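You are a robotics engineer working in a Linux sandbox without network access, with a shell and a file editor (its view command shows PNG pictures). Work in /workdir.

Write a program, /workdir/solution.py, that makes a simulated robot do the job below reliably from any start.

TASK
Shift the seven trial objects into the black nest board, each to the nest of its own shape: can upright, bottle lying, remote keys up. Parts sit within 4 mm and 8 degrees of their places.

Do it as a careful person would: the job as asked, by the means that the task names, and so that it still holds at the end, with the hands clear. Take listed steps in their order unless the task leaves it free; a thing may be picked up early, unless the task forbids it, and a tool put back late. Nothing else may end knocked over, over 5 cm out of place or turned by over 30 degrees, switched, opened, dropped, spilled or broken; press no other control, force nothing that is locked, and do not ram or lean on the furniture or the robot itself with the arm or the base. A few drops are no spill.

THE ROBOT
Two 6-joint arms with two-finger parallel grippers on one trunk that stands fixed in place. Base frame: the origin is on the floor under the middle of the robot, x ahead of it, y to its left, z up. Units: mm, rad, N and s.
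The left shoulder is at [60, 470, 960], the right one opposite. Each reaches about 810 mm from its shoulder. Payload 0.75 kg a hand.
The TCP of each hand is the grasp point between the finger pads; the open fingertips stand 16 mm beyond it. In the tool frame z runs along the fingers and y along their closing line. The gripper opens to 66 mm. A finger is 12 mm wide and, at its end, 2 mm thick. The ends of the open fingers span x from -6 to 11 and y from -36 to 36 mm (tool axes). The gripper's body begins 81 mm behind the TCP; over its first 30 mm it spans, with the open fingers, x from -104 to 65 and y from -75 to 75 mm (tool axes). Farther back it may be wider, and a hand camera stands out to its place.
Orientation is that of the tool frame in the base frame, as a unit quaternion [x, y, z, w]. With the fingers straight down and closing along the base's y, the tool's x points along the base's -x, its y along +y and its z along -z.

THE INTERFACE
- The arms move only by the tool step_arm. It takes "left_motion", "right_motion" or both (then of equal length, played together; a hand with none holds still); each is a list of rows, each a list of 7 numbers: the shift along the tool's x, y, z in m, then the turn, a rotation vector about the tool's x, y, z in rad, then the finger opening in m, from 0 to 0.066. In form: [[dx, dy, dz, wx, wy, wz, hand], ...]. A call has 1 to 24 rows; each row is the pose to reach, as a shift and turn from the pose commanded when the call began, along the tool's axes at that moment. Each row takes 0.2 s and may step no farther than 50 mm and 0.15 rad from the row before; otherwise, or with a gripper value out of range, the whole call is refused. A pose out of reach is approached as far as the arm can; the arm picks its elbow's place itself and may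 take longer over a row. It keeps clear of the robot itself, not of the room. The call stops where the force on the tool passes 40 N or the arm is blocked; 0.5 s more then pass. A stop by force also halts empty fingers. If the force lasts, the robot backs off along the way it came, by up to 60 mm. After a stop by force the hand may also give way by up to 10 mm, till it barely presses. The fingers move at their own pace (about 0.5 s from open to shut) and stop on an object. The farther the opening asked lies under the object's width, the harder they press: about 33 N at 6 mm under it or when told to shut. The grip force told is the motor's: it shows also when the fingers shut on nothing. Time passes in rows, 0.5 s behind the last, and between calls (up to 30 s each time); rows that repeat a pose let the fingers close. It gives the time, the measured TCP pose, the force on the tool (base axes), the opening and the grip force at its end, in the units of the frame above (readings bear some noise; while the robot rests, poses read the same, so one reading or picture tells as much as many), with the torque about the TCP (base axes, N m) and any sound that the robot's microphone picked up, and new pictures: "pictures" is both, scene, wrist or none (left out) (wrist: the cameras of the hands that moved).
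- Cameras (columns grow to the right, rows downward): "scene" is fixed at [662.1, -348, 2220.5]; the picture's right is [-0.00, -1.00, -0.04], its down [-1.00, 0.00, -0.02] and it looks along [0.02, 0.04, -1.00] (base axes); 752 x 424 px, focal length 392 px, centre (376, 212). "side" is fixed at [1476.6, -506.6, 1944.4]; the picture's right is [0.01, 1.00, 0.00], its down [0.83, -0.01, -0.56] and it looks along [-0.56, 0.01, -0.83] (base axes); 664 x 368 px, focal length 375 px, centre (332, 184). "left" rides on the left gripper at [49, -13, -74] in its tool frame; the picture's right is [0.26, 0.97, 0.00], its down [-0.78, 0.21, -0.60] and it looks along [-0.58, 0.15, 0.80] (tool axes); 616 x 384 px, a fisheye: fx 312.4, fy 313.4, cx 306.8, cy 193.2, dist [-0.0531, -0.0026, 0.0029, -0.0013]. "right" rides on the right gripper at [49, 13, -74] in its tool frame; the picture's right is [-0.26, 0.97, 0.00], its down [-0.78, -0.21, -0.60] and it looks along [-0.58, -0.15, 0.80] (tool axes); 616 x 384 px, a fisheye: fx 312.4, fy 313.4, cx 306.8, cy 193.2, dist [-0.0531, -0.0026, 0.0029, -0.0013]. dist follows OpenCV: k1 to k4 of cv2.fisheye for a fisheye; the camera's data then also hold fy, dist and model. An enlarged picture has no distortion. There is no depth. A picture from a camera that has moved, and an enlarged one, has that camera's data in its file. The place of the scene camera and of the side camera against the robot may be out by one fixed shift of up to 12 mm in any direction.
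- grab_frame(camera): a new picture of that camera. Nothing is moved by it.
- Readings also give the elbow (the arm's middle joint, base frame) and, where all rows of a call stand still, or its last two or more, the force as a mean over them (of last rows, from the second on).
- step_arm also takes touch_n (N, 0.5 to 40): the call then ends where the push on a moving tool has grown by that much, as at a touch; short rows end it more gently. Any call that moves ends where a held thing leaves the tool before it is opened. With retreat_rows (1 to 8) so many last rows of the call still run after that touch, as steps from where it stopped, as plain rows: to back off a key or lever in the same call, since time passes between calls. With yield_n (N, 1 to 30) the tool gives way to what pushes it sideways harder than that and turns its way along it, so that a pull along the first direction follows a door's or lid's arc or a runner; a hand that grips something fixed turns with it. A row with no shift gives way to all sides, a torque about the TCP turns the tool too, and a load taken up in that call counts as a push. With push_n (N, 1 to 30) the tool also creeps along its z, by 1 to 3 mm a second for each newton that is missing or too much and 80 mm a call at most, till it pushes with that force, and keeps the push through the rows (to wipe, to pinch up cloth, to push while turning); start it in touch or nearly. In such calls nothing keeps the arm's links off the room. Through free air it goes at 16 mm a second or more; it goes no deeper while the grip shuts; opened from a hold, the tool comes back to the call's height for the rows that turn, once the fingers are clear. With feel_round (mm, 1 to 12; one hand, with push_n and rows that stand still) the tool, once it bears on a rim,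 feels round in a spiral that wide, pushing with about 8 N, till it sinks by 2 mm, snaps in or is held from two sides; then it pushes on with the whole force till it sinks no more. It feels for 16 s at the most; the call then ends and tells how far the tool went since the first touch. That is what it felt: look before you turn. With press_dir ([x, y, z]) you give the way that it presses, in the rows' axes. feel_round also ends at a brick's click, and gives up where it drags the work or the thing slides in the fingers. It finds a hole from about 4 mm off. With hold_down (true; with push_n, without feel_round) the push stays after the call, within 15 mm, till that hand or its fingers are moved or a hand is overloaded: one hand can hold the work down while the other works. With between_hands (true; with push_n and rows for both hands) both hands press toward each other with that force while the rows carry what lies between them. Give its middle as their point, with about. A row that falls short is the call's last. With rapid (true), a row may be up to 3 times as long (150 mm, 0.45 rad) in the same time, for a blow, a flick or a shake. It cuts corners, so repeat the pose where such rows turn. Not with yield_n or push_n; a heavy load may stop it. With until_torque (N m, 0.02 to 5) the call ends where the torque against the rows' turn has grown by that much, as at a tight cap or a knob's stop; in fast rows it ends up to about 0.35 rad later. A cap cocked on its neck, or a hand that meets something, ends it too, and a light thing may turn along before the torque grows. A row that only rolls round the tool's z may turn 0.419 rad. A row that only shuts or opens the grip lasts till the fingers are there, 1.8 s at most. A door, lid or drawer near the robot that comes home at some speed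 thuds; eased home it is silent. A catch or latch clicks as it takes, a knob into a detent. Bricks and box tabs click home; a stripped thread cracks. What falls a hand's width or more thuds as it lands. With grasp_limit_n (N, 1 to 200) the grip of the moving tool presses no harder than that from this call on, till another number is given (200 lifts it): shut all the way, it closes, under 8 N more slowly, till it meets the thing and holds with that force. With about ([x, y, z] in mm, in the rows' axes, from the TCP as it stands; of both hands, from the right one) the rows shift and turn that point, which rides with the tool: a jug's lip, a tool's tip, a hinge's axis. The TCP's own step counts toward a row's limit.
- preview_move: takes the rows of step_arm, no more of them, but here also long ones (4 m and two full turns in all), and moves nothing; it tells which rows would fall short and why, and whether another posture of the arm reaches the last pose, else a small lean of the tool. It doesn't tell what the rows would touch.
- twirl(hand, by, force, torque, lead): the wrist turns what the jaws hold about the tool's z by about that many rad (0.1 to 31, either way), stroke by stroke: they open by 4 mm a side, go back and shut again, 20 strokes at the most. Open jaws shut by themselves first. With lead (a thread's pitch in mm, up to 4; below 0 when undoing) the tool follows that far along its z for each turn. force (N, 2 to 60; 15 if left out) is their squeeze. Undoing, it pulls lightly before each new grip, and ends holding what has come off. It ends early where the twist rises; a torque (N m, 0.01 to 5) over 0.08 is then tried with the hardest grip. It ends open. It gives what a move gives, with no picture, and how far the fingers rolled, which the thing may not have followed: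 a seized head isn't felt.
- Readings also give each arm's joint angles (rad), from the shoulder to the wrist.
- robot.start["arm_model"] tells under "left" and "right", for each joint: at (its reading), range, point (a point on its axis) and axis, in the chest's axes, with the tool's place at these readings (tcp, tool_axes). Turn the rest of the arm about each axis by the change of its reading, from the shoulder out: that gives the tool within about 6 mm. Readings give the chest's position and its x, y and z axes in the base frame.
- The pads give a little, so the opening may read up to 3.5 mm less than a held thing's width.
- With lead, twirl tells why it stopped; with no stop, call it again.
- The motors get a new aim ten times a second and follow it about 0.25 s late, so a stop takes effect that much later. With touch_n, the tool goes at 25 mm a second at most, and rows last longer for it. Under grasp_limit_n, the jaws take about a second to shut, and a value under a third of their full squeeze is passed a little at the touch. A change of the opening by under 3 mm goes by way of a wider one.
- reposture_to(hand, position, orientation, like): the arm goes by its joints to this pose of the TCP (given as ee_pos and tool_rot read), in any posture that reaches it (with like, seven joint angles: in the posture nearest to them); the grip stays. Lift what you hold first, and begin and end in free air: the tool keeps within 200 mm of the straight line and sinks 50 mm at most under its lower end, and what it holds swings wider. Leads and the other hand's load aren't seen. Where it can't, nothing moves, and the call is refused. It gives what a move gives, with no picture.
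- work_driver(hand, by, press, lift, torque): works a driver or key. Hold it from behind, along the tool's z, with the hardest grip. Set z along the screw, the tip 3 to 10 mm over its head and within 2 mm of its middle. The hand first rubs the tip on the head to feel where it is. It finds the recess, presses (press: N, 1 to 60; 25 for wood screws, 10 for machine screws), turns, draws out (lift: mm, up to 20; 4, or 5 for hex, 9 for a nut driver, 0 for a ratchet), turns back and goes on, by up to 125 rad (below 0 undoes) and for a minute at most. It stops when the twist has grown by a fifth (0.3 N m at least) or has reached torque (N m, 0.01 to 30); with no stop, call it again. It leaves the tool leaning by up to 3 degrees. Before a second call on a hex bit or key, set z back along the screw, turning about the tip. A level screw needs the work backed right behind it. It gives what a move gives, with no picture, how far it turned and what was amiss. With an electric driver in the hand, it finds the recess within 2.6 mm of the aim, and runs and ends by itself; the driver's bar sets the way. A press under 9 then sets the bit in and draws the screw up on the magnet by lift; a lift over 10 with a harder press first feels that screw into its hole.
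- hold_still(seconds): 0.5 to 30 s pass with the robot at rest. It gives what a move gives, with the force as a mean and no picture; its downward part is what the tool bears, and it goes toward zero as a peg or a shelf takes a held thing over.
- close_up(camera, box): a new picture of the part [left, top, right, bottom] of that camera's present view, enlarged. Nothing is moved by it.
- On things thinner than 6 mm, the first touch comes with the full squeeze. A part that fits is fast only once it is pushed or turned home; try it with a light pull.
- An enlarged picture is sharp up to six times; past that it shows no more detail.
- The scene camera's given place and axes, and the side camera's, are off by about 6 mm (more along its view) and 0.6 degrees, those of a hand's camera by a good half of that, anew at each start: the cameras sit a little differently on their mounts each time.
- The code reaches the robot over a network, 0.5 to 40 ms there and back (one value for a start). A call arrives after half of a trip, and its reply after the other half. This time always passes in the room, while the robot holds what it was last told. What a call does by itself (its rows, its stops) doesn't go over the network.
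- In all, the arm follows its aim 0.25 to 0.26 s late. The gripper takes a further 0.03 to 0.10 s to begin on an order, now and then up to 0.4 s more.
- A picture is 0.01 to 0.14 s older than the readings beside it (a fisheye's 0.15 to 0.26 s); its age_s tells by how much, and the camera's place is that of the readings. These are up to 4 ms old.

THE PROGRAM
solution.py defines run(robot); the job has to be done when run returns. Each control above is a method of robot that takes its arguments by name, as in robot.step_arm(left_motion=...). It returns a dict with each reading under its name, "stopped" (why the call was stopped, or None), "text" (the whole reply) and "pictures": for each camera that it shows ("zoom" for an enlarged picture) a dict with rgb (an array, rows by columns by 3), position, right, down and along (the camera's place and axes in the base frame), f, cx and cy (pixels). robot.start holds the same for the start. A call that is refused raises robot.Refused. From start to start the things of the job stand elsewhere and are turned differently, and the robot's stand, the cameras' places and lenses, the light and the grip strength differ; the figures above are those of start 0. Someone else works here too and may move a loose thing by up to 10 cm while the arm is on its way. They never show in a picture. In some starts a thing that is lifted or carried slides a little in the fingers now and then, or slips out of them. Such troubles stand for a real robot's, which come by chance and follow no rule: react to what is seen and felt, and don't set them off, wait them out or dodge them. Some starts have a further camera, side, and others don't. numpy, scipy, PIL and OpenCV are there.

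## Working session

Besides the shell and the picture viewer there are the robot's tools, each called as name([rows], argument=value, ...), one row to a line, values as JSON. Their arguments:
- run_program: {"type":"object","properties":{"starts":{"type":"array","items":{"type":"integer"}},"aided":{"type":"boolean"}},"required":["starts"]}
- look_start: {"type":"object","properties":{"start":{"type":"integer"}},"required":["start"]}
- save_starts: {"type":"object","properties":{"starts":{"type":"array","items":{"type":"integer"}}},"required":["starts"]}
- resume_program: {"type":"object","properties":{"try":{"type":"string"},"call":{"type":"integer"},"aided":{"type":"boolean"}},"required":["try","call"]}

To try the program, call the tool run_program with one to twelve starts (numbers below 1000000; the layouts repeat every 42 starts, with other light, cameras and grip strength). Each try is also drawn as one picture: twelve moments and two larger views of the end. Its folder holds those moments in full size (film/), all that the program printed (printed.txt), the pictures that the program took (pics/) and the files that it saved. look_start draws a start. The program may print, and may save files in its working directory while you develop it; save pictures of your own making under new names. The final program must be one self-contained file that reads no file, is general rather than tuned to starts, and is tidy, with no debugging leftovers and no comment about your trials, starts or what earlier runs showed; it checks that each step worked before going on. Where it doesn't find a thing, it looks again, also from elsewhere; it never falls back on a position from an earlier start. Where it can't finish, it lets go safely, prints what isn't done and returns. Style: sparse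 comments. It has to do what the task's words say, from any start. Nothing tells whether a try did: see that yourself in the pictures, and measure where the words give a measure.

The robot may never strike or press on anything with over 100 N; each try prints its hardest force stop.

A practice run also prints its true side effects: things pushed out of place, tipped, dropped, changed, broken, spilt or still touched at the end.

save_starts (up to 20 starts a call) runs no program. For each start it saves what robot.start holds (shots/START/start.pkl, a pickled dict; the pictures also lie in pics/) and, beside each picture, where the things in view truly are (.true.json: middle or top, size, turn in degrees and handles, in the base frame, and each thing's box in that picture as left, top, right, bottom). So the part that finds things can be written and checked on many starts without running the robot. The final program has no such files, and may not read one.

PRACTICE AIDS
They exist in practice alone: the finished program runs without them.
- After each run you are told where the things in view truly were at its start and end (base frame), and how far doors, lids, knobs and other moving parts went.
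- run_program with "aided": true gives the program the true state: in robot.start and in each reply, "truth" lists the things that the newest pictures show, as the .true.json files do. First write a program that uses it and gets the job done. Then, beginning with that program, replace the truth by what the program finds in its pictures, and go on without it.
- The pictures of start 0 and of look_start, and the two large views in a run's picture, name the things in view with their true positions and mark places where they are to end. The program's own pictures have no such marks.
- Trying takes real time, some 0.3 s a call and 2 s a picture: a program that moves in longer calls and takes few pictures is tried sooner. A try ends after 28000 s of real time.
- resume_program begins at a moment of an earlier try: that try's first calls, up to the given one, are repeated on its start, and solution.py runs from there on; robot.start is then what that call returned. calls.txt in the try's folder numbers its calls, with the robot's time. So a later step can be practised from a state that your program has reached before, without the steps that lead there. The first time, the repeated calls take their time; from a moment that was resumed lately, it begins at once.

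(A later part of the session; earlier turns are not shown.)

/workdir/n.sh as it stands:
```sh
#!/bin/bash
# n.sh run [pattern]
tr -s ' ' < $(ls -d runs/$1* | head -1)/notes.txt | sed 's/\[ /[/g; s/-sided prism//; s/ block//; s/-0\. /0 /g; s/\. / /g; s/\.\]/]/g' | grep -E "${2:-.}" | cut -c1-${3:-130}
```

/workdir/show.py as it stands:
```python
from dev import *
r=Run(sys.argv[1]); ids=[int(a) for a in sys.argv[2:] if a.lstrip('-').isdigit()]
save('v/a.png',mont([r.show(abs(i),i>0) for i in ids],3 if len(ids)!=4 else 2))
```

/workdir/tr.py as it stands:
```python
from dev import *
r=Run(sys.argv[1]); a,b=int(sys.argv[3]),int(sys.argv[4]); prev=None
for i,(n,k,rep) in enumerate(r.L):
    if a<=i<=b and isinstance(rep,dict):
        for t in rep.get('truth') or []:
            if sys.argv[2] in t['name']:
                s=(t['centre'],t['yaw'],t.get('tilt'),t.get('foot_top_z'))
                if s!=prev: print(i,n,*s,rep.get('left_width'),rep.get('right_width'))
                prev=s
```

```bash
cd /workdir && ./n.sh 016_start62 'PLAN|HELD|MISS|TROUBLE|found|not loc|bottom|missing|Error|cpu|width|grasp'; python3 tr.py 016_start62 three 0 70 | grep -v close_up; ./n.sh 016_start62 'HELD'| awk '{print $1}' | xargs python3 show.py 016_start62
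```

```text
 4 found three 1.00 0.00 [-10 201.9 18 ] [0 0 1] 0.20
 4 found six 1.00 0.00 [-42.7 59.6 26.9] [0 0 1] 0.70
 4 found oval 0.88 0.00 [-43.6 118.5 21 ] [0 0 1] 0.70
 4 found remote 1.00 0.00 [-85.4 194.8 9.5] [0 0 1] 0.20
 8 found cube 0.94 0.00 [-44.2 -51.5 23 ] [0 0 1] 0.70
 8 found bottle 0.92 0.00 [50.4 76 24.6] [0 0 1] 6.00
 8 found can 0.84 0.00 [-43.7 -116.3 49.4] [0 0 1] 0.70
 8 missing []
 8 PLAN bottle right 0.35 True [-6 1.6]
 11 PLAN remote right 0.64 True [-6 0]
 18 grasp [0.1 0.2 1 0.3 -0.2 0.1]
 19 width 31.50 32.85
 21 HELD remote 187 0.98 [0.1 -0.2 -0.4 0.2 -0.1 0.5] 31.50
 31 bottom [1.2 -0.2 5.3 0 -0.4 -0.1] 6.22
 35 PLAN three right 0.99 True [18 0]
 43 grasp [-0.4 -1.2 -1 -0.3 0.2 -0.2]
 44 width 34.10 35.32
 46 HELD three 48 1.00 [1.4 -0.3 0.2 0.1 0.6 0.2] 34.10
 56 bottom [-0.5 -0.8 0.3 -0.1 0.1 0 ] 0.00
cpu 20
0 start [418.0, 27.0, 768.0] 140.0 0 [750.0, 786.0] 51.1 0.0
44 step_arm [418.0, 28.0, 768.0] 140.0 0 [750.0, 786.0] 51.1 34.1
45 step_arm [417.0, 27.0, 789.0] 140.0 1 [770.0, 807.0] 51.1 34.1
47 step_arm [416.0, 27.0, 835.0] 141.0 1 [817.0, 853.0] 51.1 34.1
48 step_arm [380.0, -163.0, 832.0] 30.0 1 [814.0, 850.0] 51.1 33.9
49 step_arm [379.0, -162.0, 816.0] 29.0 1 [798.0, 834.0] 51.1 33.9
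51 step_arm [379.0, -162.0, 791.0] 30.0 1 [773.0, 810.0] 51.1 33.9
53 step_arm [379.0, -163.0, 787.0] 30.0 1 [768.0, 805.0] 51.1 33.9
54 step_arm [380.0, -161.0, 780.0] 30.0 1 [762.0, 798.0] 51.1 33.9
55 step_arm [379.0, -162.0, 775.0] 30.0 1 [757.0, 794.0] 51.1 33.9
57 step_arm [379.0, -163.0, 774.0] 30.0 0 [756.0, 792.0] 51.1 51.0
```

View /workdir/v/a.png

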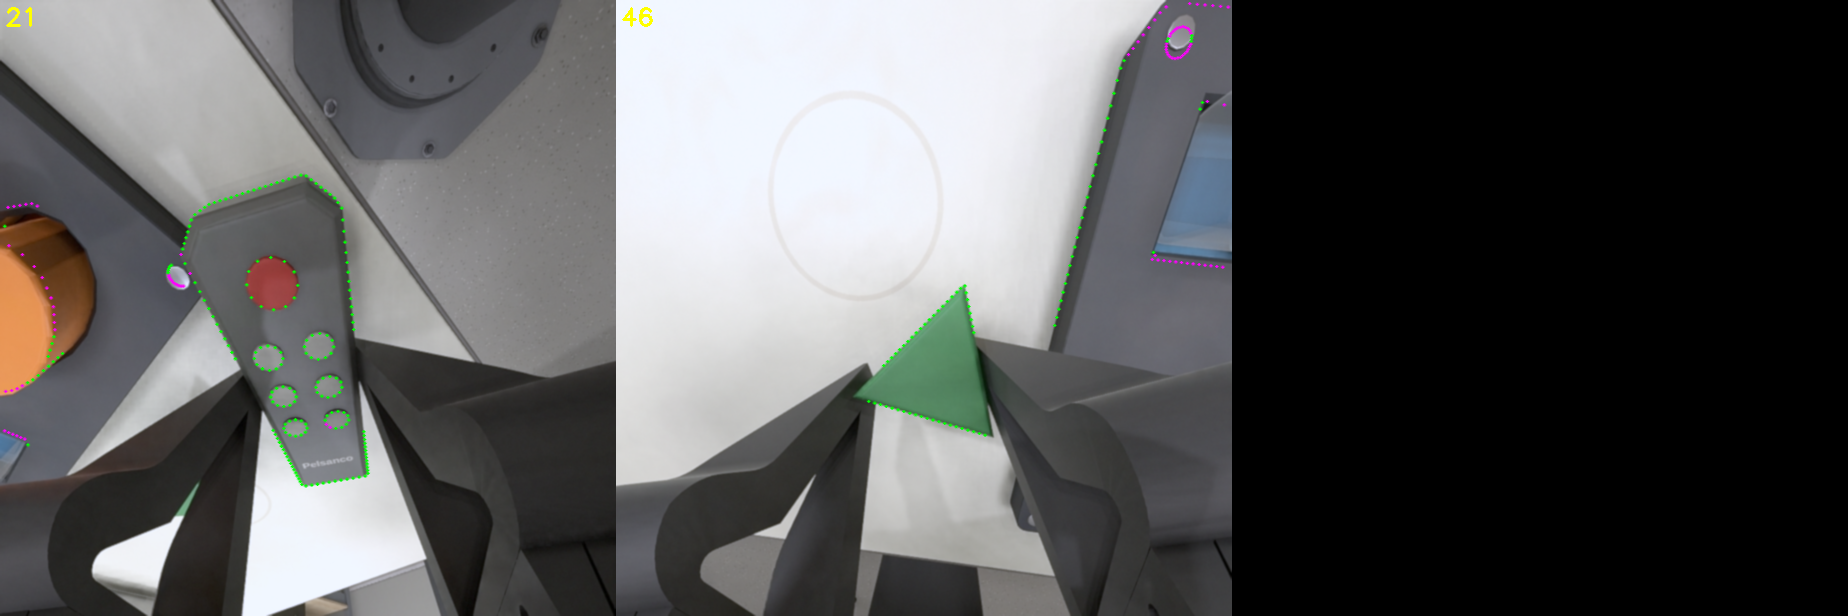

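```bash
cd /workdir; ls; wc -l src/*.py solution.py; cat build.py; cat devlog.py
```

```text
arm_err.py
arm_err2.py
arm_obs.pkl
ba2.py
ba_board.py
ba_finger.py
ba_obj.py
ba_obj2.py
ba_objs.pkl
ba_views.pkl
board_params.pkl
build.py
can_far.py
can_lid.py
can_prof.py
can_try.py
can_v.py
collect1.py
crop.py
dev.py
devlog.py
e1.py
e2.py
edit.py
ev.py
jl.py
kin.py
lag1.py
lag2.py
layouts.pkl
mkset.py
mont.py
mounts.pkl
n.sh
pics
plan_all.txt
plan_b.txt
r_held.py
r_states.py
rect.py
replay.py
runs
set.pkl
shots
show.py
show_obj.py
side_obj.py
solution.py
src
src_015
start0
survey.py
t1.py
t2.py
t3.py
t4.py
t5.py
t6.py
t_find.py
t_plan.py
tr.py
tune_obj.py
v
x_prec.py
   133 src/a_geometry.py
   193 src/b_vision.py
   204 src/c_shapes.py
   226 src/d_arm.py
   182 src/e_find.py
   181 src/f_plan.py
   230 src/g_table.py
   254 src/h_job.py
  1649 solution.py
  3252 total
import sys, glob, re
files=sorted(glob.glob('/workdir/src/[a-z]_*.py'))
extra=[a for a in sys.argv[1:] if a.endswith('.py')]
parts=[re.sub(r'^from [a-z]_\w+ import \*\n','',open(f).read(),flags=re.M).rstrip('\n') for f in files+extra]
s='\n\n\n'.join(parts)+'\n'
if 'clean' in sys.argv: s=re.sub(r'^ *note\(.*\n','',s,flags=re.M)
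else: s+='\n\n'+open('/workdir/devlog.py').read()
open('/workdir/solution.py','w').write(s); compile(s,'solution.py','exec'); print(len(s.splitlines()),'lines')
import pickle, time, traceback
_LOG=[]; _NOTES=[]; _run=run
def note(*a):
    _NOTES.append('%3d '%(len(_LOG)-1)+' '.join(np.array2string(x,precision=1,suppress_small=True,max_line_width=200) if isinstance(x,np.ndarray) else '%.2f'%x if isinstance(x,float) else str(x) for x in a))
def _pack(r):
    r=dict(r); r['pictures']={k:dict(p,rgb=cv2.imencode('.png',p['rgb'])[1]) for k,p in (r.get('pictures') or {}).items()}
    return r
class _Rec:
    def __init__(s,r):
        s._r=r; s.Refused=r.Refused; s.start=dict(r.start)
        if 'scene' not in (s.start.get('pictures') or {}):
            s.start['pictures']={}
            for c in ('scene','side'):
                try: s.start['pictures'].update(r.grab_frame(camera=c)['pictures'])
                except r.Refused: pass
        _LOG.append(('start',{},_pack(s.start)))
    def __getattr__(s,n):
        def f(**k):
            try: r=getattr(s._r,n)(**k)
            except s.Refused as e: _LOG.append((n,k,str(e))); raise
            _LOG.append((n,k,_pack(r))); return r
        return f
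def run(robot):
    try: _run(_Rec(robot))
    except Exception: _NOTES.append(traceback.format_exc()); print('CRASH',_NOTES[-1][-400:])
    finally:
        _NOTES.append('cpu %.0f'%time.process_time())
        pickle.dump(_LOG,open('log.pkl','wb')); pickle.dump(_STATES,open('states.pkl','wb')); open('notes.txt','w').write('\n'.join(_NOTES)+'\n')
_STATES={}
def _watch(name):
    old=getattr(Job,name)
    def new(job,*a,**k):
        try: return old(job,*a,**k)
        finally:
            arm=job.arm; _STATES[len(_LOG)-1]=dict(arm=arm.name,tool=arm.tool,mount=arm.mount,width=arm.width,board=job.board,poses={t.name:t.pose for t in job.things},load=job.load and job.load.name,grip=job.load and inverse(job.held.pose),error=arm.error)
    setattr(Job,name,new)
for _n in ('locate','measure_load'): _watch(_n)
```

```bash
cd /workdir; cat src/a_*.py src/b_*.py src/c_*.py
```

```text
"""Moves the seven trial objects into their nests in the black board.

Units are mm and rad. Poses are 4x4 matrices in the base frame.
"""
import copy
import functools
import itertools

import cv2
import numpy as np
from scipy.spatial import ConvexHull
from scipy.spatial.transform import Rotation

# ---------------------------------------------------------------- geometry

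X, Y, Z = np.eye(3)
DEG = np.pi / 180


def spin(vector):
    return cv2.Rodrigues(np.array(vector, float))[0]


def turn_of(rot):
    return Rotation.from_matrix(rot).as_rotvec()


def rot_y(a):
    c, s = np.cos(a), np.sin(a)
    return np.array([[c, 0, s], [0, 1, 0], [-s, 0, c]])


def rot_z(a):
    c, s = np.cos(a), np.sin(a)
    return np.array([[c, -s, 0], [s, c, 0], [0, 0, 1]])


def frame(pos=(0, 0, 0), rot=np.eye(3)):
    pose = np.eye(4)
    pose[:3, :3], pose[:3, 3] = rot, pos
    return pose


def inverse(pose):
    return frame(-pose[:3, :3].T @ pose[:3, 3], pose[:3, :3].T)


def place(pose, points):
    return np.asarray(points, float) @ pose[:3, :3].T + pose[:3, 3]


def shifted(pose, shift):
    return frame(pose[:3, 3] + shift, pose[:3, :3])


def twisted(pose, twist):
    return frame(pose[:3, 3] + twist[:3], spin(twist[3:]) @ pose[:3, :3])


def twist_to(start, end):
    return np.r_[end[:3, 3] - start[:3, 3], turn_of(end[:3, :3] @ start[:3, :3].T)]


def norm(v):
    return np.linalg.norm(v, axis=-1)


def angle(a, b):
    return np.arccos(np.clip(a @ b / (norm(a) * norm(b)), -1, 1))


def spread(*sigmas):
    return np.diag(np.square(np.array(sigmas, float)))


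def ring(n, rx, ry=None, phase=0.0):
    a = phase + np.arange(n) * 2 * np.pi / n
    return np.c_[rx * np.cos(a), (ry or rx) * np.sin(a)]


def mirrored(half):
    """Counter-clockwise outline from its y > 0 half, listed from +x to -x."""
    half = np.array(half, float)
    return np.r_[half, half[::-1] * [1, -1]]


def at_height(outline, *heights):
    return np.vstack([np.c_[outline, np.full(len(outline), z)] for z in heights])


def outward(outline):
    side = np.roll(outline, -1, 0) - outline
    return side[:, ::-1] * [1, -1] / norm(side)[:, None]


def grown(outline, by):
    after = outward(outline)
    before = np.roll(after, 1, 0)
    return outline + by * (after + before) / (1 + (after * before).sum(1))[:, None]


def beyond(outline, points):
    """How far 2D points lie outside a convex counter-clockwise outline."""
    normals = outward(outline)
    return (points @ normals.T - (normals * outline).sum(1)).max(-1)


class Solid:
    """A convex body."""

    def __init__(self, corners):
        self.corners = np.array(corners, float)
        self.planes = np.unique(ConvexHull(self.corners).equations.round(4), axis=0)

    def gap(self, pose, points):
        local = (points - pose[:3, 3]) @ pose[:3, :3]
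        return (local @ self.planes[:, :3].T + self.planes[:, 3]).max(-1)

    def crossing(self, starts, ways, margin=0.0):
        """Where lines enter and leave the body, in lengths of their directions."""
        height = starts @ self.planes[:, :3].T + self.planes[:, 3] - margin
        rate = ways @ self.planes[:, :3].T + 1e-9
        t = -height / rate
        return np.where(rate < 0, t, -np.inf).max(-1), np.where(rate > 0, t, np.inf).min(-1)

    def hides(self, pose, eye, points, margin):
        enter, leave = self.crossing(place(inverse(pose), eye), (points - eye) @ pose[:3, :3], margin)
        return np.maximum(enter, 0) < np.minimum(leave, 1)

    def span(self, points, way):
        """The body's width along a direction, over the lines through some points."""
        enter, leave = self.crossing(points, way)
        return max(0, leave[enter < leave].max(initial=-np.inf) - enter[enter < leave].min(initial=np.inf))
from a_geometry import *
# ---------------------------------------------------------------- pictures

RED, ORANGE, YELLOW, GREEN, CYAN, PURPLE, DARK, BRIGHT, ANY = range(9)
HUES = {RED: (2, 15), ORANGE: (22, 13), YELLOW: (46, 17), GREEN: (136, 45), CYAN: (200, 28), PURPLE: (261, 35)}


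def tints(rgb):
    """For each pixel, how much it is of each colour, and how dark or bright."""
    hsv = cv2.cvtColor(rgb.reshape(1, -1, 3), cv2.COLOR_RGB2HSV)[0]
    vivid = np.clip((hsv[:, 1] * hsv[:, 2] / (hsv[:, 2] + 0.06) - 0.12) / 0.17, 0, 1)
    layers = [vivid * np.clip((width - abs((hsv[:, 0] - hue + 180) % 360 - 180)) / (0.4 * width), 0, 1)
              for hue, width in HUES.values()]
    light = np.log(rgb.reshape(-1, 3).mean(1) + 0.08)
    return np.stack(layers + [-light, light], -1).reshape(rgb.shape[:-1] + (8,))


class View:
    """An undistorted picture, white-balanced on the table, with the camera's pose and what rides in front of it."""

    def __init__(self, picture, pose, screens=()):
        rgb = picture['rgb'].astype(np.float32) / 255
        some = rgb[::5, ::5].reshape(-1, 3)
        pale = some[(some.min(1) > 0.72 * some.max(1)) & (some.max(1) > 0.5) & (some.max(1) < 0.98)]
        if len(pale) > 200:
            rgb /= np.median(pale / pale.mean(1, keepdims=True), 0)
        self.rgb = cv2.GaussianBlur(rgb, (0, 0), 0.7)
        self.f, self.middle = picture['f'], np.array([picture['cx'], picture['cy']]) - 0.5
        self.size = np.array(rgb.shape[1::-1])
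        self.pose = self.prior = pose
        self.screens = screens
        self._layers = None

    def moved(self, pose, screens):
        view = copy.copy(self)
        view.pose = view.prior = pose
        view.screens = screens
        return view

    @property
    def eye(self):
        return self.pose[:3, 3]

    @property
    def layers(self):
        if self._layers is None:
            self._layers = tints(self.rgb)
        return self._layers

    def project(self, points):
        local = (points - self.eye) @ self.pose[:3, :3]
        return self.middle + self.f * local[..., :2] / np.maximum(local[..., 2:], 1.0)

    def ground(self, pixels, z):
        rays = np.c_[(pixels - self.middle) / self.f, np.ones(len(pixels))] @ self.pose[:3, :3].T
        return self.eye + rays * ((z - self.eye[2]) / np.minimum(rays[:, 2], -1e-3))[:, None]

    def shows(self, pixels, margin=3):
        return ((pixels > margin) & (pixels < self.size - 1 - margin)).all(-1)

    def read(self, pixels):
        grid = pixels.reshape(len(pixels), -1, 2).astype(np.float32)
        return cv2.remap(self.rgb, grid, None, cv2.INTER_LINEAR, borderMode=cv2.BORDER_REPLICATE)

    def tint(self, points, kind):
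        flat = self.project(points)
        return tints(self.read(flat))[:, 0, kind] * self.shows(flat)

    def blobs(self, colour, z):
        """Middles and areas of the patches of a colour, taken to lie at height z."""
        mask = cv2.morphologyEx((self.layers[..., colour] > 0.5).astype(np.uint8), cv2.MORPH_OPEN, np.ones((2, 2)))
        _, _, stats, middles = cv2.connectedComponentsWithStats(mask)
        points = self.ground(middles[1:], z)
        depth = (points - self.eye) @ self.pose[:3, 2]
        return points, stats[1:, 4] * (depth / self.f) ** 2 * depth / (self.eye[2] - z)

    def outline(self, corners, kind, step=6):
        """Points round the silhouette of a convex shape: place, outward normal in the picture, kind."""
        if ((corners - self.eye) @ self.pose[:3, 2]).min() < 8:
            return np.zeros((0, 6))
        flat = self.project(corners)
        order = cv2.convexHull(flat.astype(np.float32), returnPoints=False)[:, 0]
        side = np.roll(flat[order], -1, 0) - flat[order]
        length = norm(side) + 1e-9
        ends = np.cumsum(length)
        count = int(np.clip(ends[-1] / step, min(32, ends[-1] / 2 + 4), 400))
        along = (np.arange(count) + 0.5) * ends[-1] / count
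        k = np.searchsorted(ends, along)
        back = ((ends[k] - along) / length[k])[:, None]
        points = back * corners[order[k]] + (1 - back) * corners[np.roll(order, -1)[k]]
        return np.c_[points, side[k, ::-1] * [1, -1] / length[k, None], np.full(count, kind)]

    def within(self, corners, points, margin=0.0):
        hull = cv2.convexHull(self.project(corners).astype(np.float32))[:, 0].astype(float)
        return beyond(hull, self.project(points)) < -margin if len(hull) > 2 else np.zeros(len(points), bool)

    def edges(self, samples, reach):
        """For each outline point, the offset in pixels to the nearest fitting edge, and whether there is one."""
        pitch = max(1.0, reach / 14)
        half = int(np.ceil(reach / pitch)) + 3
        t = np.arange(-half, half + 1) * pitch
        normal, kind = samples[:, 3:5], samples[:, 5].astype(int)
        line = self.project(samples[:, :3])[:, None] + t[:, None] * normal[:, None]
        aside = (normal[:, ::-1] * [1.5, -1.5])[:, None]
        rgb = (self.read(line) + self.read(line + aside) + self.read(line - aside)) / 3
        level = np.take_along_axis(tints(rgb), np.minimum(kind, BRIGHT)[:, None, None], 2)[..., 0]
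        inside, outside = (level[:, 1:-5] + level[:, 2:-4]) / 2, (level[:, 4:-2] + level[:, 5:-1]) / 2
        slope = norm(rgb[:, 2:] - rgb[:, :-2])
        contrast = (slope / (norm(rgb[:, 1:-1]) + 0.15))[:, 2:-2] / 0.07
        coloured = np.maximum((inside - outside) / 0.3, np.minimum(contrast * (0.6 + 0.4 * inside), 1.05 + 0.25 * inside))
        step = np.select([kind[:, None] < DARK, kind[:, None] < ANY], [coloured, (inside - outside) / 0.13], contrast)
        step = step * self.shows(line[:, 3:-3])
        best = (np.sqrt(np.maximum(step, 0)) * np.exp(-0.7 * (t[3:-3] / reach) ** 2)).argmax(1)
        rows = np.arange(len(best))
        found = step[rows, best] > 1
        best = best + 1 + np.stack([slope[rows, best + k] for k in (1, 2, 3)]).argmax(0)
        a, b, c = (slope[rows, best + k] for k in (-1, 0, 1))
        return t[best + 1] + pitch * np.clip((c - a) / np.maximum(4 * b - 2 * a - 2 * c, 1e-6), -0.5, 0.5), found


def camera_pose(picture):
    axes = np.column_stack([picture[k] for k in ('right', 'down', 'along')])
    return frame(picture['position'], spin(turn_of(axes)))


class Item:
    """A shape to be fitted to a picture: where it is expected, and how surely (None: fixed)."""

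    def __init__(self, shape, pose, doubt=None):
        self.shape, self.prior, self.pose, self.doubt = shape, pose, pose, doubt
        self.seen, self.match, self.merit, self.error = 0, 0.0, 0.0, doubt


def in_sight(view, points, item, others):
    """Which of an item's points lie in the picture and behind nothing else."""
    clear = view.shows(view.project(points))
    screens = [(solid, view.pose @ pose) for solid, pose in view.screens]
    for solid, pose in screens + [(m.shape.solid, m.pose) for m in others if m is not item and m.shape.solid]:
        clear[clear] = ~solid.hides(pose, view.eye, points[clear], 2.5)
    return clear


def visible(view, item, others):
    samples = item.shape.samples(view, item.pose)
    return samples[in_sight(view, samples[:, :3], item, others)]


def fit(view, items, reaches, doubt=None, others=()):
    """Moves the items, and the camera if it is in doubt, till their outlines lie on the picture's edges.

    Returns the covariance left in the camera's pose.
    """
    camera = Item(None, view.prior, doubt)
    camera.pose = view.pose
    free = [m for m in [camera] + items if m.doubt is not None]
    slot = {id(m): slice(6 * k, 6 * k + 6) for k, m in enumerate(free)}
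    prior = np.zeros((6 * len(free),) * 2)
    for m in free:
        prior[slot[id(m)], slot[id(m)]] = np.linalg.inv(m.doubt)
    for reach in reaches:
        rows, offsets, counts = [np.zeros((0, len(prior)))], [np.zeros(0)], []
        for item in items:
            samples = visible(view, item, [*items, *others])
            item.seen = len(samples)
            if item.seen:
                offset, found = view.edges(samples, reach)
                points, normal = samples[found, :3], samples[found, 3:5]
                local = (points - view.eye) @ view.pose[:3, :3]
                pull = np.c_[normal, -(normal * local[:, :2]).sum(1) / local[:, 2]] * view.f / local[:, 2:]
                pull = pull @ view.pose[:3, :3].T
                jac = np.zeros((len(points), len(prior)))
                for m, sign in ((camera, -1), (item, 1)):
                    if m.doubt is not None:
                        jac[:, slot[id(m)]] = sign * np.c_[pull, np.cross(points - m.pose[:3, 3], pull)]
                rows.append(jac)
                offsets.append(offset[found])
            counts.append(len(offsets[-1]) if item.seen else 0)
        jac, offset = np.vstack(rows), np.concatenate(offsets)
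        drift = np.concatenate([twist_to(m.pose, m.prior) for m in free] + [[]])
        change, noise = np.zeros(len(prior)), max(1.5, reach / 5)
        for scale in (reach, reach / 2, reach / 4, reach / 5):
            weight = 1 / (1 + ((offset - jac @ change) / max(scale, 1.2)) ** 2) ** 2 / noise ** 2
            info = prior + jac.T @ (jac * weight[:, None])
            change = np.linalg.solve(info, prior @ drift + jac.T @ (weight * offset))
        for m in free:
            m.pose = twisted(m.pose, change[slot[id(m)]])
        view.pose = camera.pose
    error = np.linalg.inv(info)
    for m in free:
        m.error = error[slot[id(m)], slot[id(m)]]
    for item, left in zip(items, np.split(offset - jac @ change, np.cumsum(counts))):
        item.match = (abs(left) < 0.6 * reaches[-1]).sum() / max(item.seen, 1)
    return camera.error
from b_vision import *
# ---------------------------------------------------------------- shapes

TABLE = 750.0
BOARD_TOP, NEST_FLOOR = 16.0, 6.0


def line_points(loop, outs, normals, others, kind, step=2.5):
    """Points along a closed 3D loop: place, tangent, outward way, the two faces' normals, kind."""
    rows = []
    for a, b, out, n, m in zip(loop, np.roll(loop, -1, 0), *np.broadcast_arrays(outs, normals, others, loop)[:3]):
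        count = max(1, round(norm(b - a) / step))
        rows += [np.r_[a + (b - a) * (k + 0.5) / count, (b - a) / norm(b - a), out, n, m, kind] for k in range(count)]
    return np.array(rows)


def disc(x, y, z, radius, kind):
    outline = ring(12, radius)
    return line_points(at_height(outline + [x, y], z), at_height(outward(outline), 0), Z, Z, kind)


def hoop(radius, z, out, slope, kind):
    """A circle round the z axis on a face whose normal rises by slope; its edge faces up or down the face."""
    outline = ring(40, radius)
    radial = at_height(outward(outline), 0)
    normal = np.cos(slope) * radial + np.sin(slope) * Z
    return line_points(at_height(outline, z), out * (np.cos(slope) * Z - np.sin(slope) * radial), normal, normal, kind)


def section(x, half, corner):
    """A rounded square across the x axis."""
    arcs = ring(24, corner, phase=np.pi / 24)
    return np.c_[np.full(24, x), arcs + np.sign(arcs) * (half - corner)]


def bevelled(outline, low, high, bevel):
    return np.r_[at_height(outline, low + bevel, high - bevel), at_height(grown(outline, -bevel), low, high)]


def turns_about(axis, count):
    return [spin(axis * 2 * np.pi * k / count) for k in range(count)]


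class Shape:
    """A trial object.

    parts: convex bodies seen by their silhouettes; lines: edges on its faces; mark: its colour, points that show
    it and the largest area of it; turns: rotations that leave it the same; rests: other ways it can lie; holds:
    closing axis, middle and cost of each way to grip it; depths: how far down the fingertips go; fair: the share
    of its edges that a picture must bear out.
    """

    def __init__(self, name, parts, lines, mark, turns, rests, holds, depths=(22, 14), fair=0.72):
        self.name, self.parts, self.lines = name, parts, np.vstack(lines)
        self.colour, self.core, self.area = mark
        self.solidly = name != 'can'
        self.turns = np.array([frame(rot=turn) for turn in turns])
        self.rests, self.holds, self.depths, self.fair = [np.eye(3)] + rests, holds, depths, fair
        self.solid = Solid(np.vstack([corners for corners, _ in parts]))
        self.corners = self.solid.corners

    @functools.lru_cache(None)
    def attitudes(self, tilt):
        """All different ways to lie, level or tilted by so much."""
        step = 5 / norm(self.corners).max()
        leans = [spin(rot_z(a * np.pi / 2) @ X * tilt) for a in range(4 if tilt else 1)]
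        found = np.zeros((0, 3, 3))
        for rest, lean, a in itertools.product(self.rests, leans, np.arange(0, 2 * np.pi, step)):
            rot = rot_z(a) @ lean @ rest
            if np.einsum('aij,bij->ab', found, rot @ self.turns[:, :3, :3]).max(initial=0) < 1 + 2 * np.cos(0.6 * step):
                found = np.concatenate([found, [rot]])
        return found

    def uprightness(self, pose):
        """For each of its turns, the cosine of the tilt that a pose then has."""
        return self.turns[:, 2, :3] @ pose[2, :3]

    def resting(self, point, rot):
        return frame(point - Z * (self.corners @ rot[2]).min(), rot)

    def samples(self, view, pose):
        parts = [(place(pose, corners), kind) for corners, kind in self.parts]
        found = []
        for corners, kind in parts:
            rim = view.outline(corners, kind)
            for other, _ in parts:
                if other is not corners and len(rim):
                    rim = rim[~view.within(other, rim[:, :3], -1)]
            found.append(rim)
        lines = self.lines[::int(np.clip(1.7 * norm(pose[:3, 3] - view.eye) / view.f, 1, 3))]
        points = place(pose, lines[:, :3])
        tangent, out, first, second = (lines[:, k:k + 3] @ pose[:3, :3].T for k in (3, 6, 9, 12))
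        sight = (view.eye - points) / norm(view.eye - points)[:, None]
        facing = np.minimum((first * sight).sum(1), (second * sight).sum(1)) > 0.15
        flat = view.project(points)
        normal = (view.project(points + tangent) - flat)[:, ::-1] * [1, -1]
        facing &= norm(normal) > 0.2
        normal *= (np.sign((normal * (view.project(points + out) - flat)).sum(1)) / (norm(normal) + 1e-9))[:, None]
        return np.vstack(found + [np.c_[points, normal, lines[:, 15]][facing]])


def across(degrees, middle=(0, 0, 0), cost=0.0):
    return [(rot_z(a * DEG) @ X, rot_z(a * DEG) @ middle, cost) for a in degrees]


def block(name, colour, outline, height, turns, holds):
    sides = at_height(outward(outline), 0)
    lines = [line_points(at_height(grown(outline, -0.35), z * (height - 0.7) / 2), sides, sides, z * Z, ANY)
             for z in (1, -1)]
    if len(outline) < 8:
        for corner, a, b in zip(outline, sides, np.roll(sides, 1, 0)):
            lines.append(line_points(at_height(corner[None], 2 - height / 2, height / 2 - 2), a - b, a, b, ANY, 5.0))
    widest = sides[np.argmin((sides[:, :2] * outline).sum(1))]
    core = 0.6 * at_height(outline, -height / 2, height / 2)
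    turns = [turn @ flip for turn in turns for flip in turns_about(X, 2)]
    return Shape(name, [(bevelled(outline, -height / 2, height / 2, 0.7), colour)], lines, (colour, core, 6000),
                 turns, [spin(np.cross(widest, -Z) * np.pi / 2)], holds + [(Z, 0 * Z, 0.5)])


def can():
    profile = [(23, -44), (24.7, -36.5), (24.7, 29.3), (21.7, 38.1), (20.9, 43)]
    body = np.vstack([at_height(ring(32, radius), z) for radius, z in profile])
    lines = [hoop(19.8, 43.8, -1, np.pi / 2, DARK), hoop(21.7, 38.1, 1, 0.4, RED), hoop(24.7, 29.8, -1, 0.2, RED),
             hoop(24.7, 23.8, 1, 0, ANY), hoop(24.7, -28.3, -1, 0, RED)]
    return Shape('can', [(body, ANY)], lines, (RED, 30 * Z[None], 6000), turns_about(Z, 24), [rot_y(np.pi / 2)],
                 across(range(0, 180, 15)), (38,), 0.56)


def bottle():
    waist = section(0, 17.7, 6.2)
    body = np.vstack([section(-57.5, 15.3, 5.3), waist - 55.5 * X, waist + 16.4 * X, section(43, 7.9, 7.9)])
    cap = np.vstack([section(x, 11.4, 11.4) for x in (44.7, 57.3)])
    sides = np.c_[np.zeros(24), outward(waist[:, 1:])]
    label = [line_points(waist + x * X, np.sign(x) * X, sides, sides, ANY) for x in (-29, 8.2)]
    core = np.vstack([section(x, 8, 8)[::6] for x in (-13, -3)])
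    holds = [(axis, x * X, cost) for axis in (Y, Z) for x, cost in ((-8, 0), (6, 0.5), (-24, 0.5))]
    return Shape('bottle', [(body, ANY), (cap, ANY)], label, (CYAN, core, 9000), turns_about(X, 4), [], holds, fair=0.68)


def remote():
    keys = [disc(x, y, 10, 4, BRIGHT) for x in (15.5, 1.5, -12.5) for y in (-7, 7)] + [disc(33.8, 0, 10, 6, RED)]
    holds = [(Y, x * X, cost) for x, cost in ((2, 0), (18, 0.5), (-14, 0.5))]
    return Shape('remote', [(bevelled(REMOTE, -9.5, 8.3, 1.2), ANY)], keys, (RED, np.array([(33.8, 0, 10)]), 250),
                 [np.eye(3)], [], holds, (22,))


SQUARE, TRIANGLE, HEXAGON, OVAL = ring(4, 24.04, phase=np.pi / 4), ring(3, 23.55), ring(6, 20), ring(16, 27, 14)
BOTTLE, REMOTE = mirrored([(57.5, 12), (25.5, 18), (-57.5, 18)]), mirrored([(50, 12), (44, 18), (-50, 14)])
CUBE_TURNS = [turn @ roll for turn in turns_about(Z, 4) for roll in turns_about(np.ones(3) / 3 ** 0.5, 3)]
SHAPES = [
    block('cube', YELLOW, SQUARE, 34, CUBE_TURNS, across((0, 90))),
    block('three-sided prism', GREEN, TRIANGLE, 36, turns_about(Z, 3),
          across((0, 120, 240), 5.9 * X) + across((90, 210, 330), 10.5 * Y, 4)),
    block('six-sided prism', PURPLE, HEXAGON, 42, turns_about(Z, 6),
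          across((30, 90, 150)) + across((0, 60, 120), cost=2)),
    block('oval block', ORANGE, OVAL, 30, turns_about(Z, 2), across((90,)) + across((0,), cost=3)),
    remote(), bottle(), can()]


class Board:
    """The nest board; its origin is on the table under its middle, its long side along y."""

    nests = {
        'can': (ring(32, 25), frame([-44, -116, NEST_FLOOR]), RED),
        'cube': (SQUARE, frame([-44, -52, NEST_FLOOR]), YELLOW),
        'three-sided prism': (TRIANGLE, frame([-49.9, 4, NEST_FLOOR]), GREEN),
        'six-sided prism': (HEXAGON, frame([-44, 60, NEST_FLOOR]), PURPLE),
        'oval block': (OVAL, frame([-44, 118, NEST_FLOOR]), ORANGE),
        'bottle': (BOTTLE, frame([50, 75, NEST_FLOOR], rot_z(-np.pi / 2)), CYAN),
        'remote': (REMOTE, frame([50, -75, NEST_FLOOR], rot_z(-np.pi / 2)), BRIGHT),
    }
    corners = at_height(np.vstack([ring(16, 5) + [x, y] for x in (-85, 85) for y in (-150, 150)]), 0, BOARD_TOP)
    solid, fair = Solid(corners), 0.55

    def __init__(self, only=None):
        nests = [self.nests[name] for name in only or self.nests]
        self.loops = [([place(pose, at_height(grown(outline, by), z)) for by, z in ((1, 0), (1, 7.8), (2.7, 9.9))], colour)
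                      for outline, pose, colour in nests]
        screws = [(at_height(ring(12, 3.3) + [x, y], 16.4), BRIGHT) for x in (-82, 82) for y in (-147, 147)]
        self.plain = [] if only else screws + [(self.corners, DARK)]

    def sunk(self, points):
        """How deep any of some points, given in the board's frame, lies in the board or the table."""
        flat = points[:, :2]
        hollow = np.min([beyond(outline, place(inverse(pose), points)[:, :2]) for outline, pose, _ in self.nests.values()], 0) < 5
        over = (abs(flat) < self.corners.max(0)[:2] - 4).all(1)
        return (over * np.where(hollow, NEST_FLOOR, BOARD_TOP) - points[:, 2]).max()

    def samples(self, view, pose):
        found = [np.zeros((0, 6))] + [view.outline(place(pose, corners), kind) for corners, kind in self.plain]
        for loops, colour in self.loops:
            loops = [place(pose, loop) for loop in loops]
            for loop in loops:
                rim = view.outline(loop, colour)
                if len(rim):
                    others = [view.within(other, rim[:, :3]) for other in loops if other is not loop]
                    found.append(rim[others[0] & others[1]])
            if len(rim):
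                rim = rim[~view.within(loops[1], rim[:, :3], -3.5)]
                found.append(np.c_[rim[:, :5], np.full(len(rim), DARK)])
        return np.vstack(found)


BOARD = Board()
```

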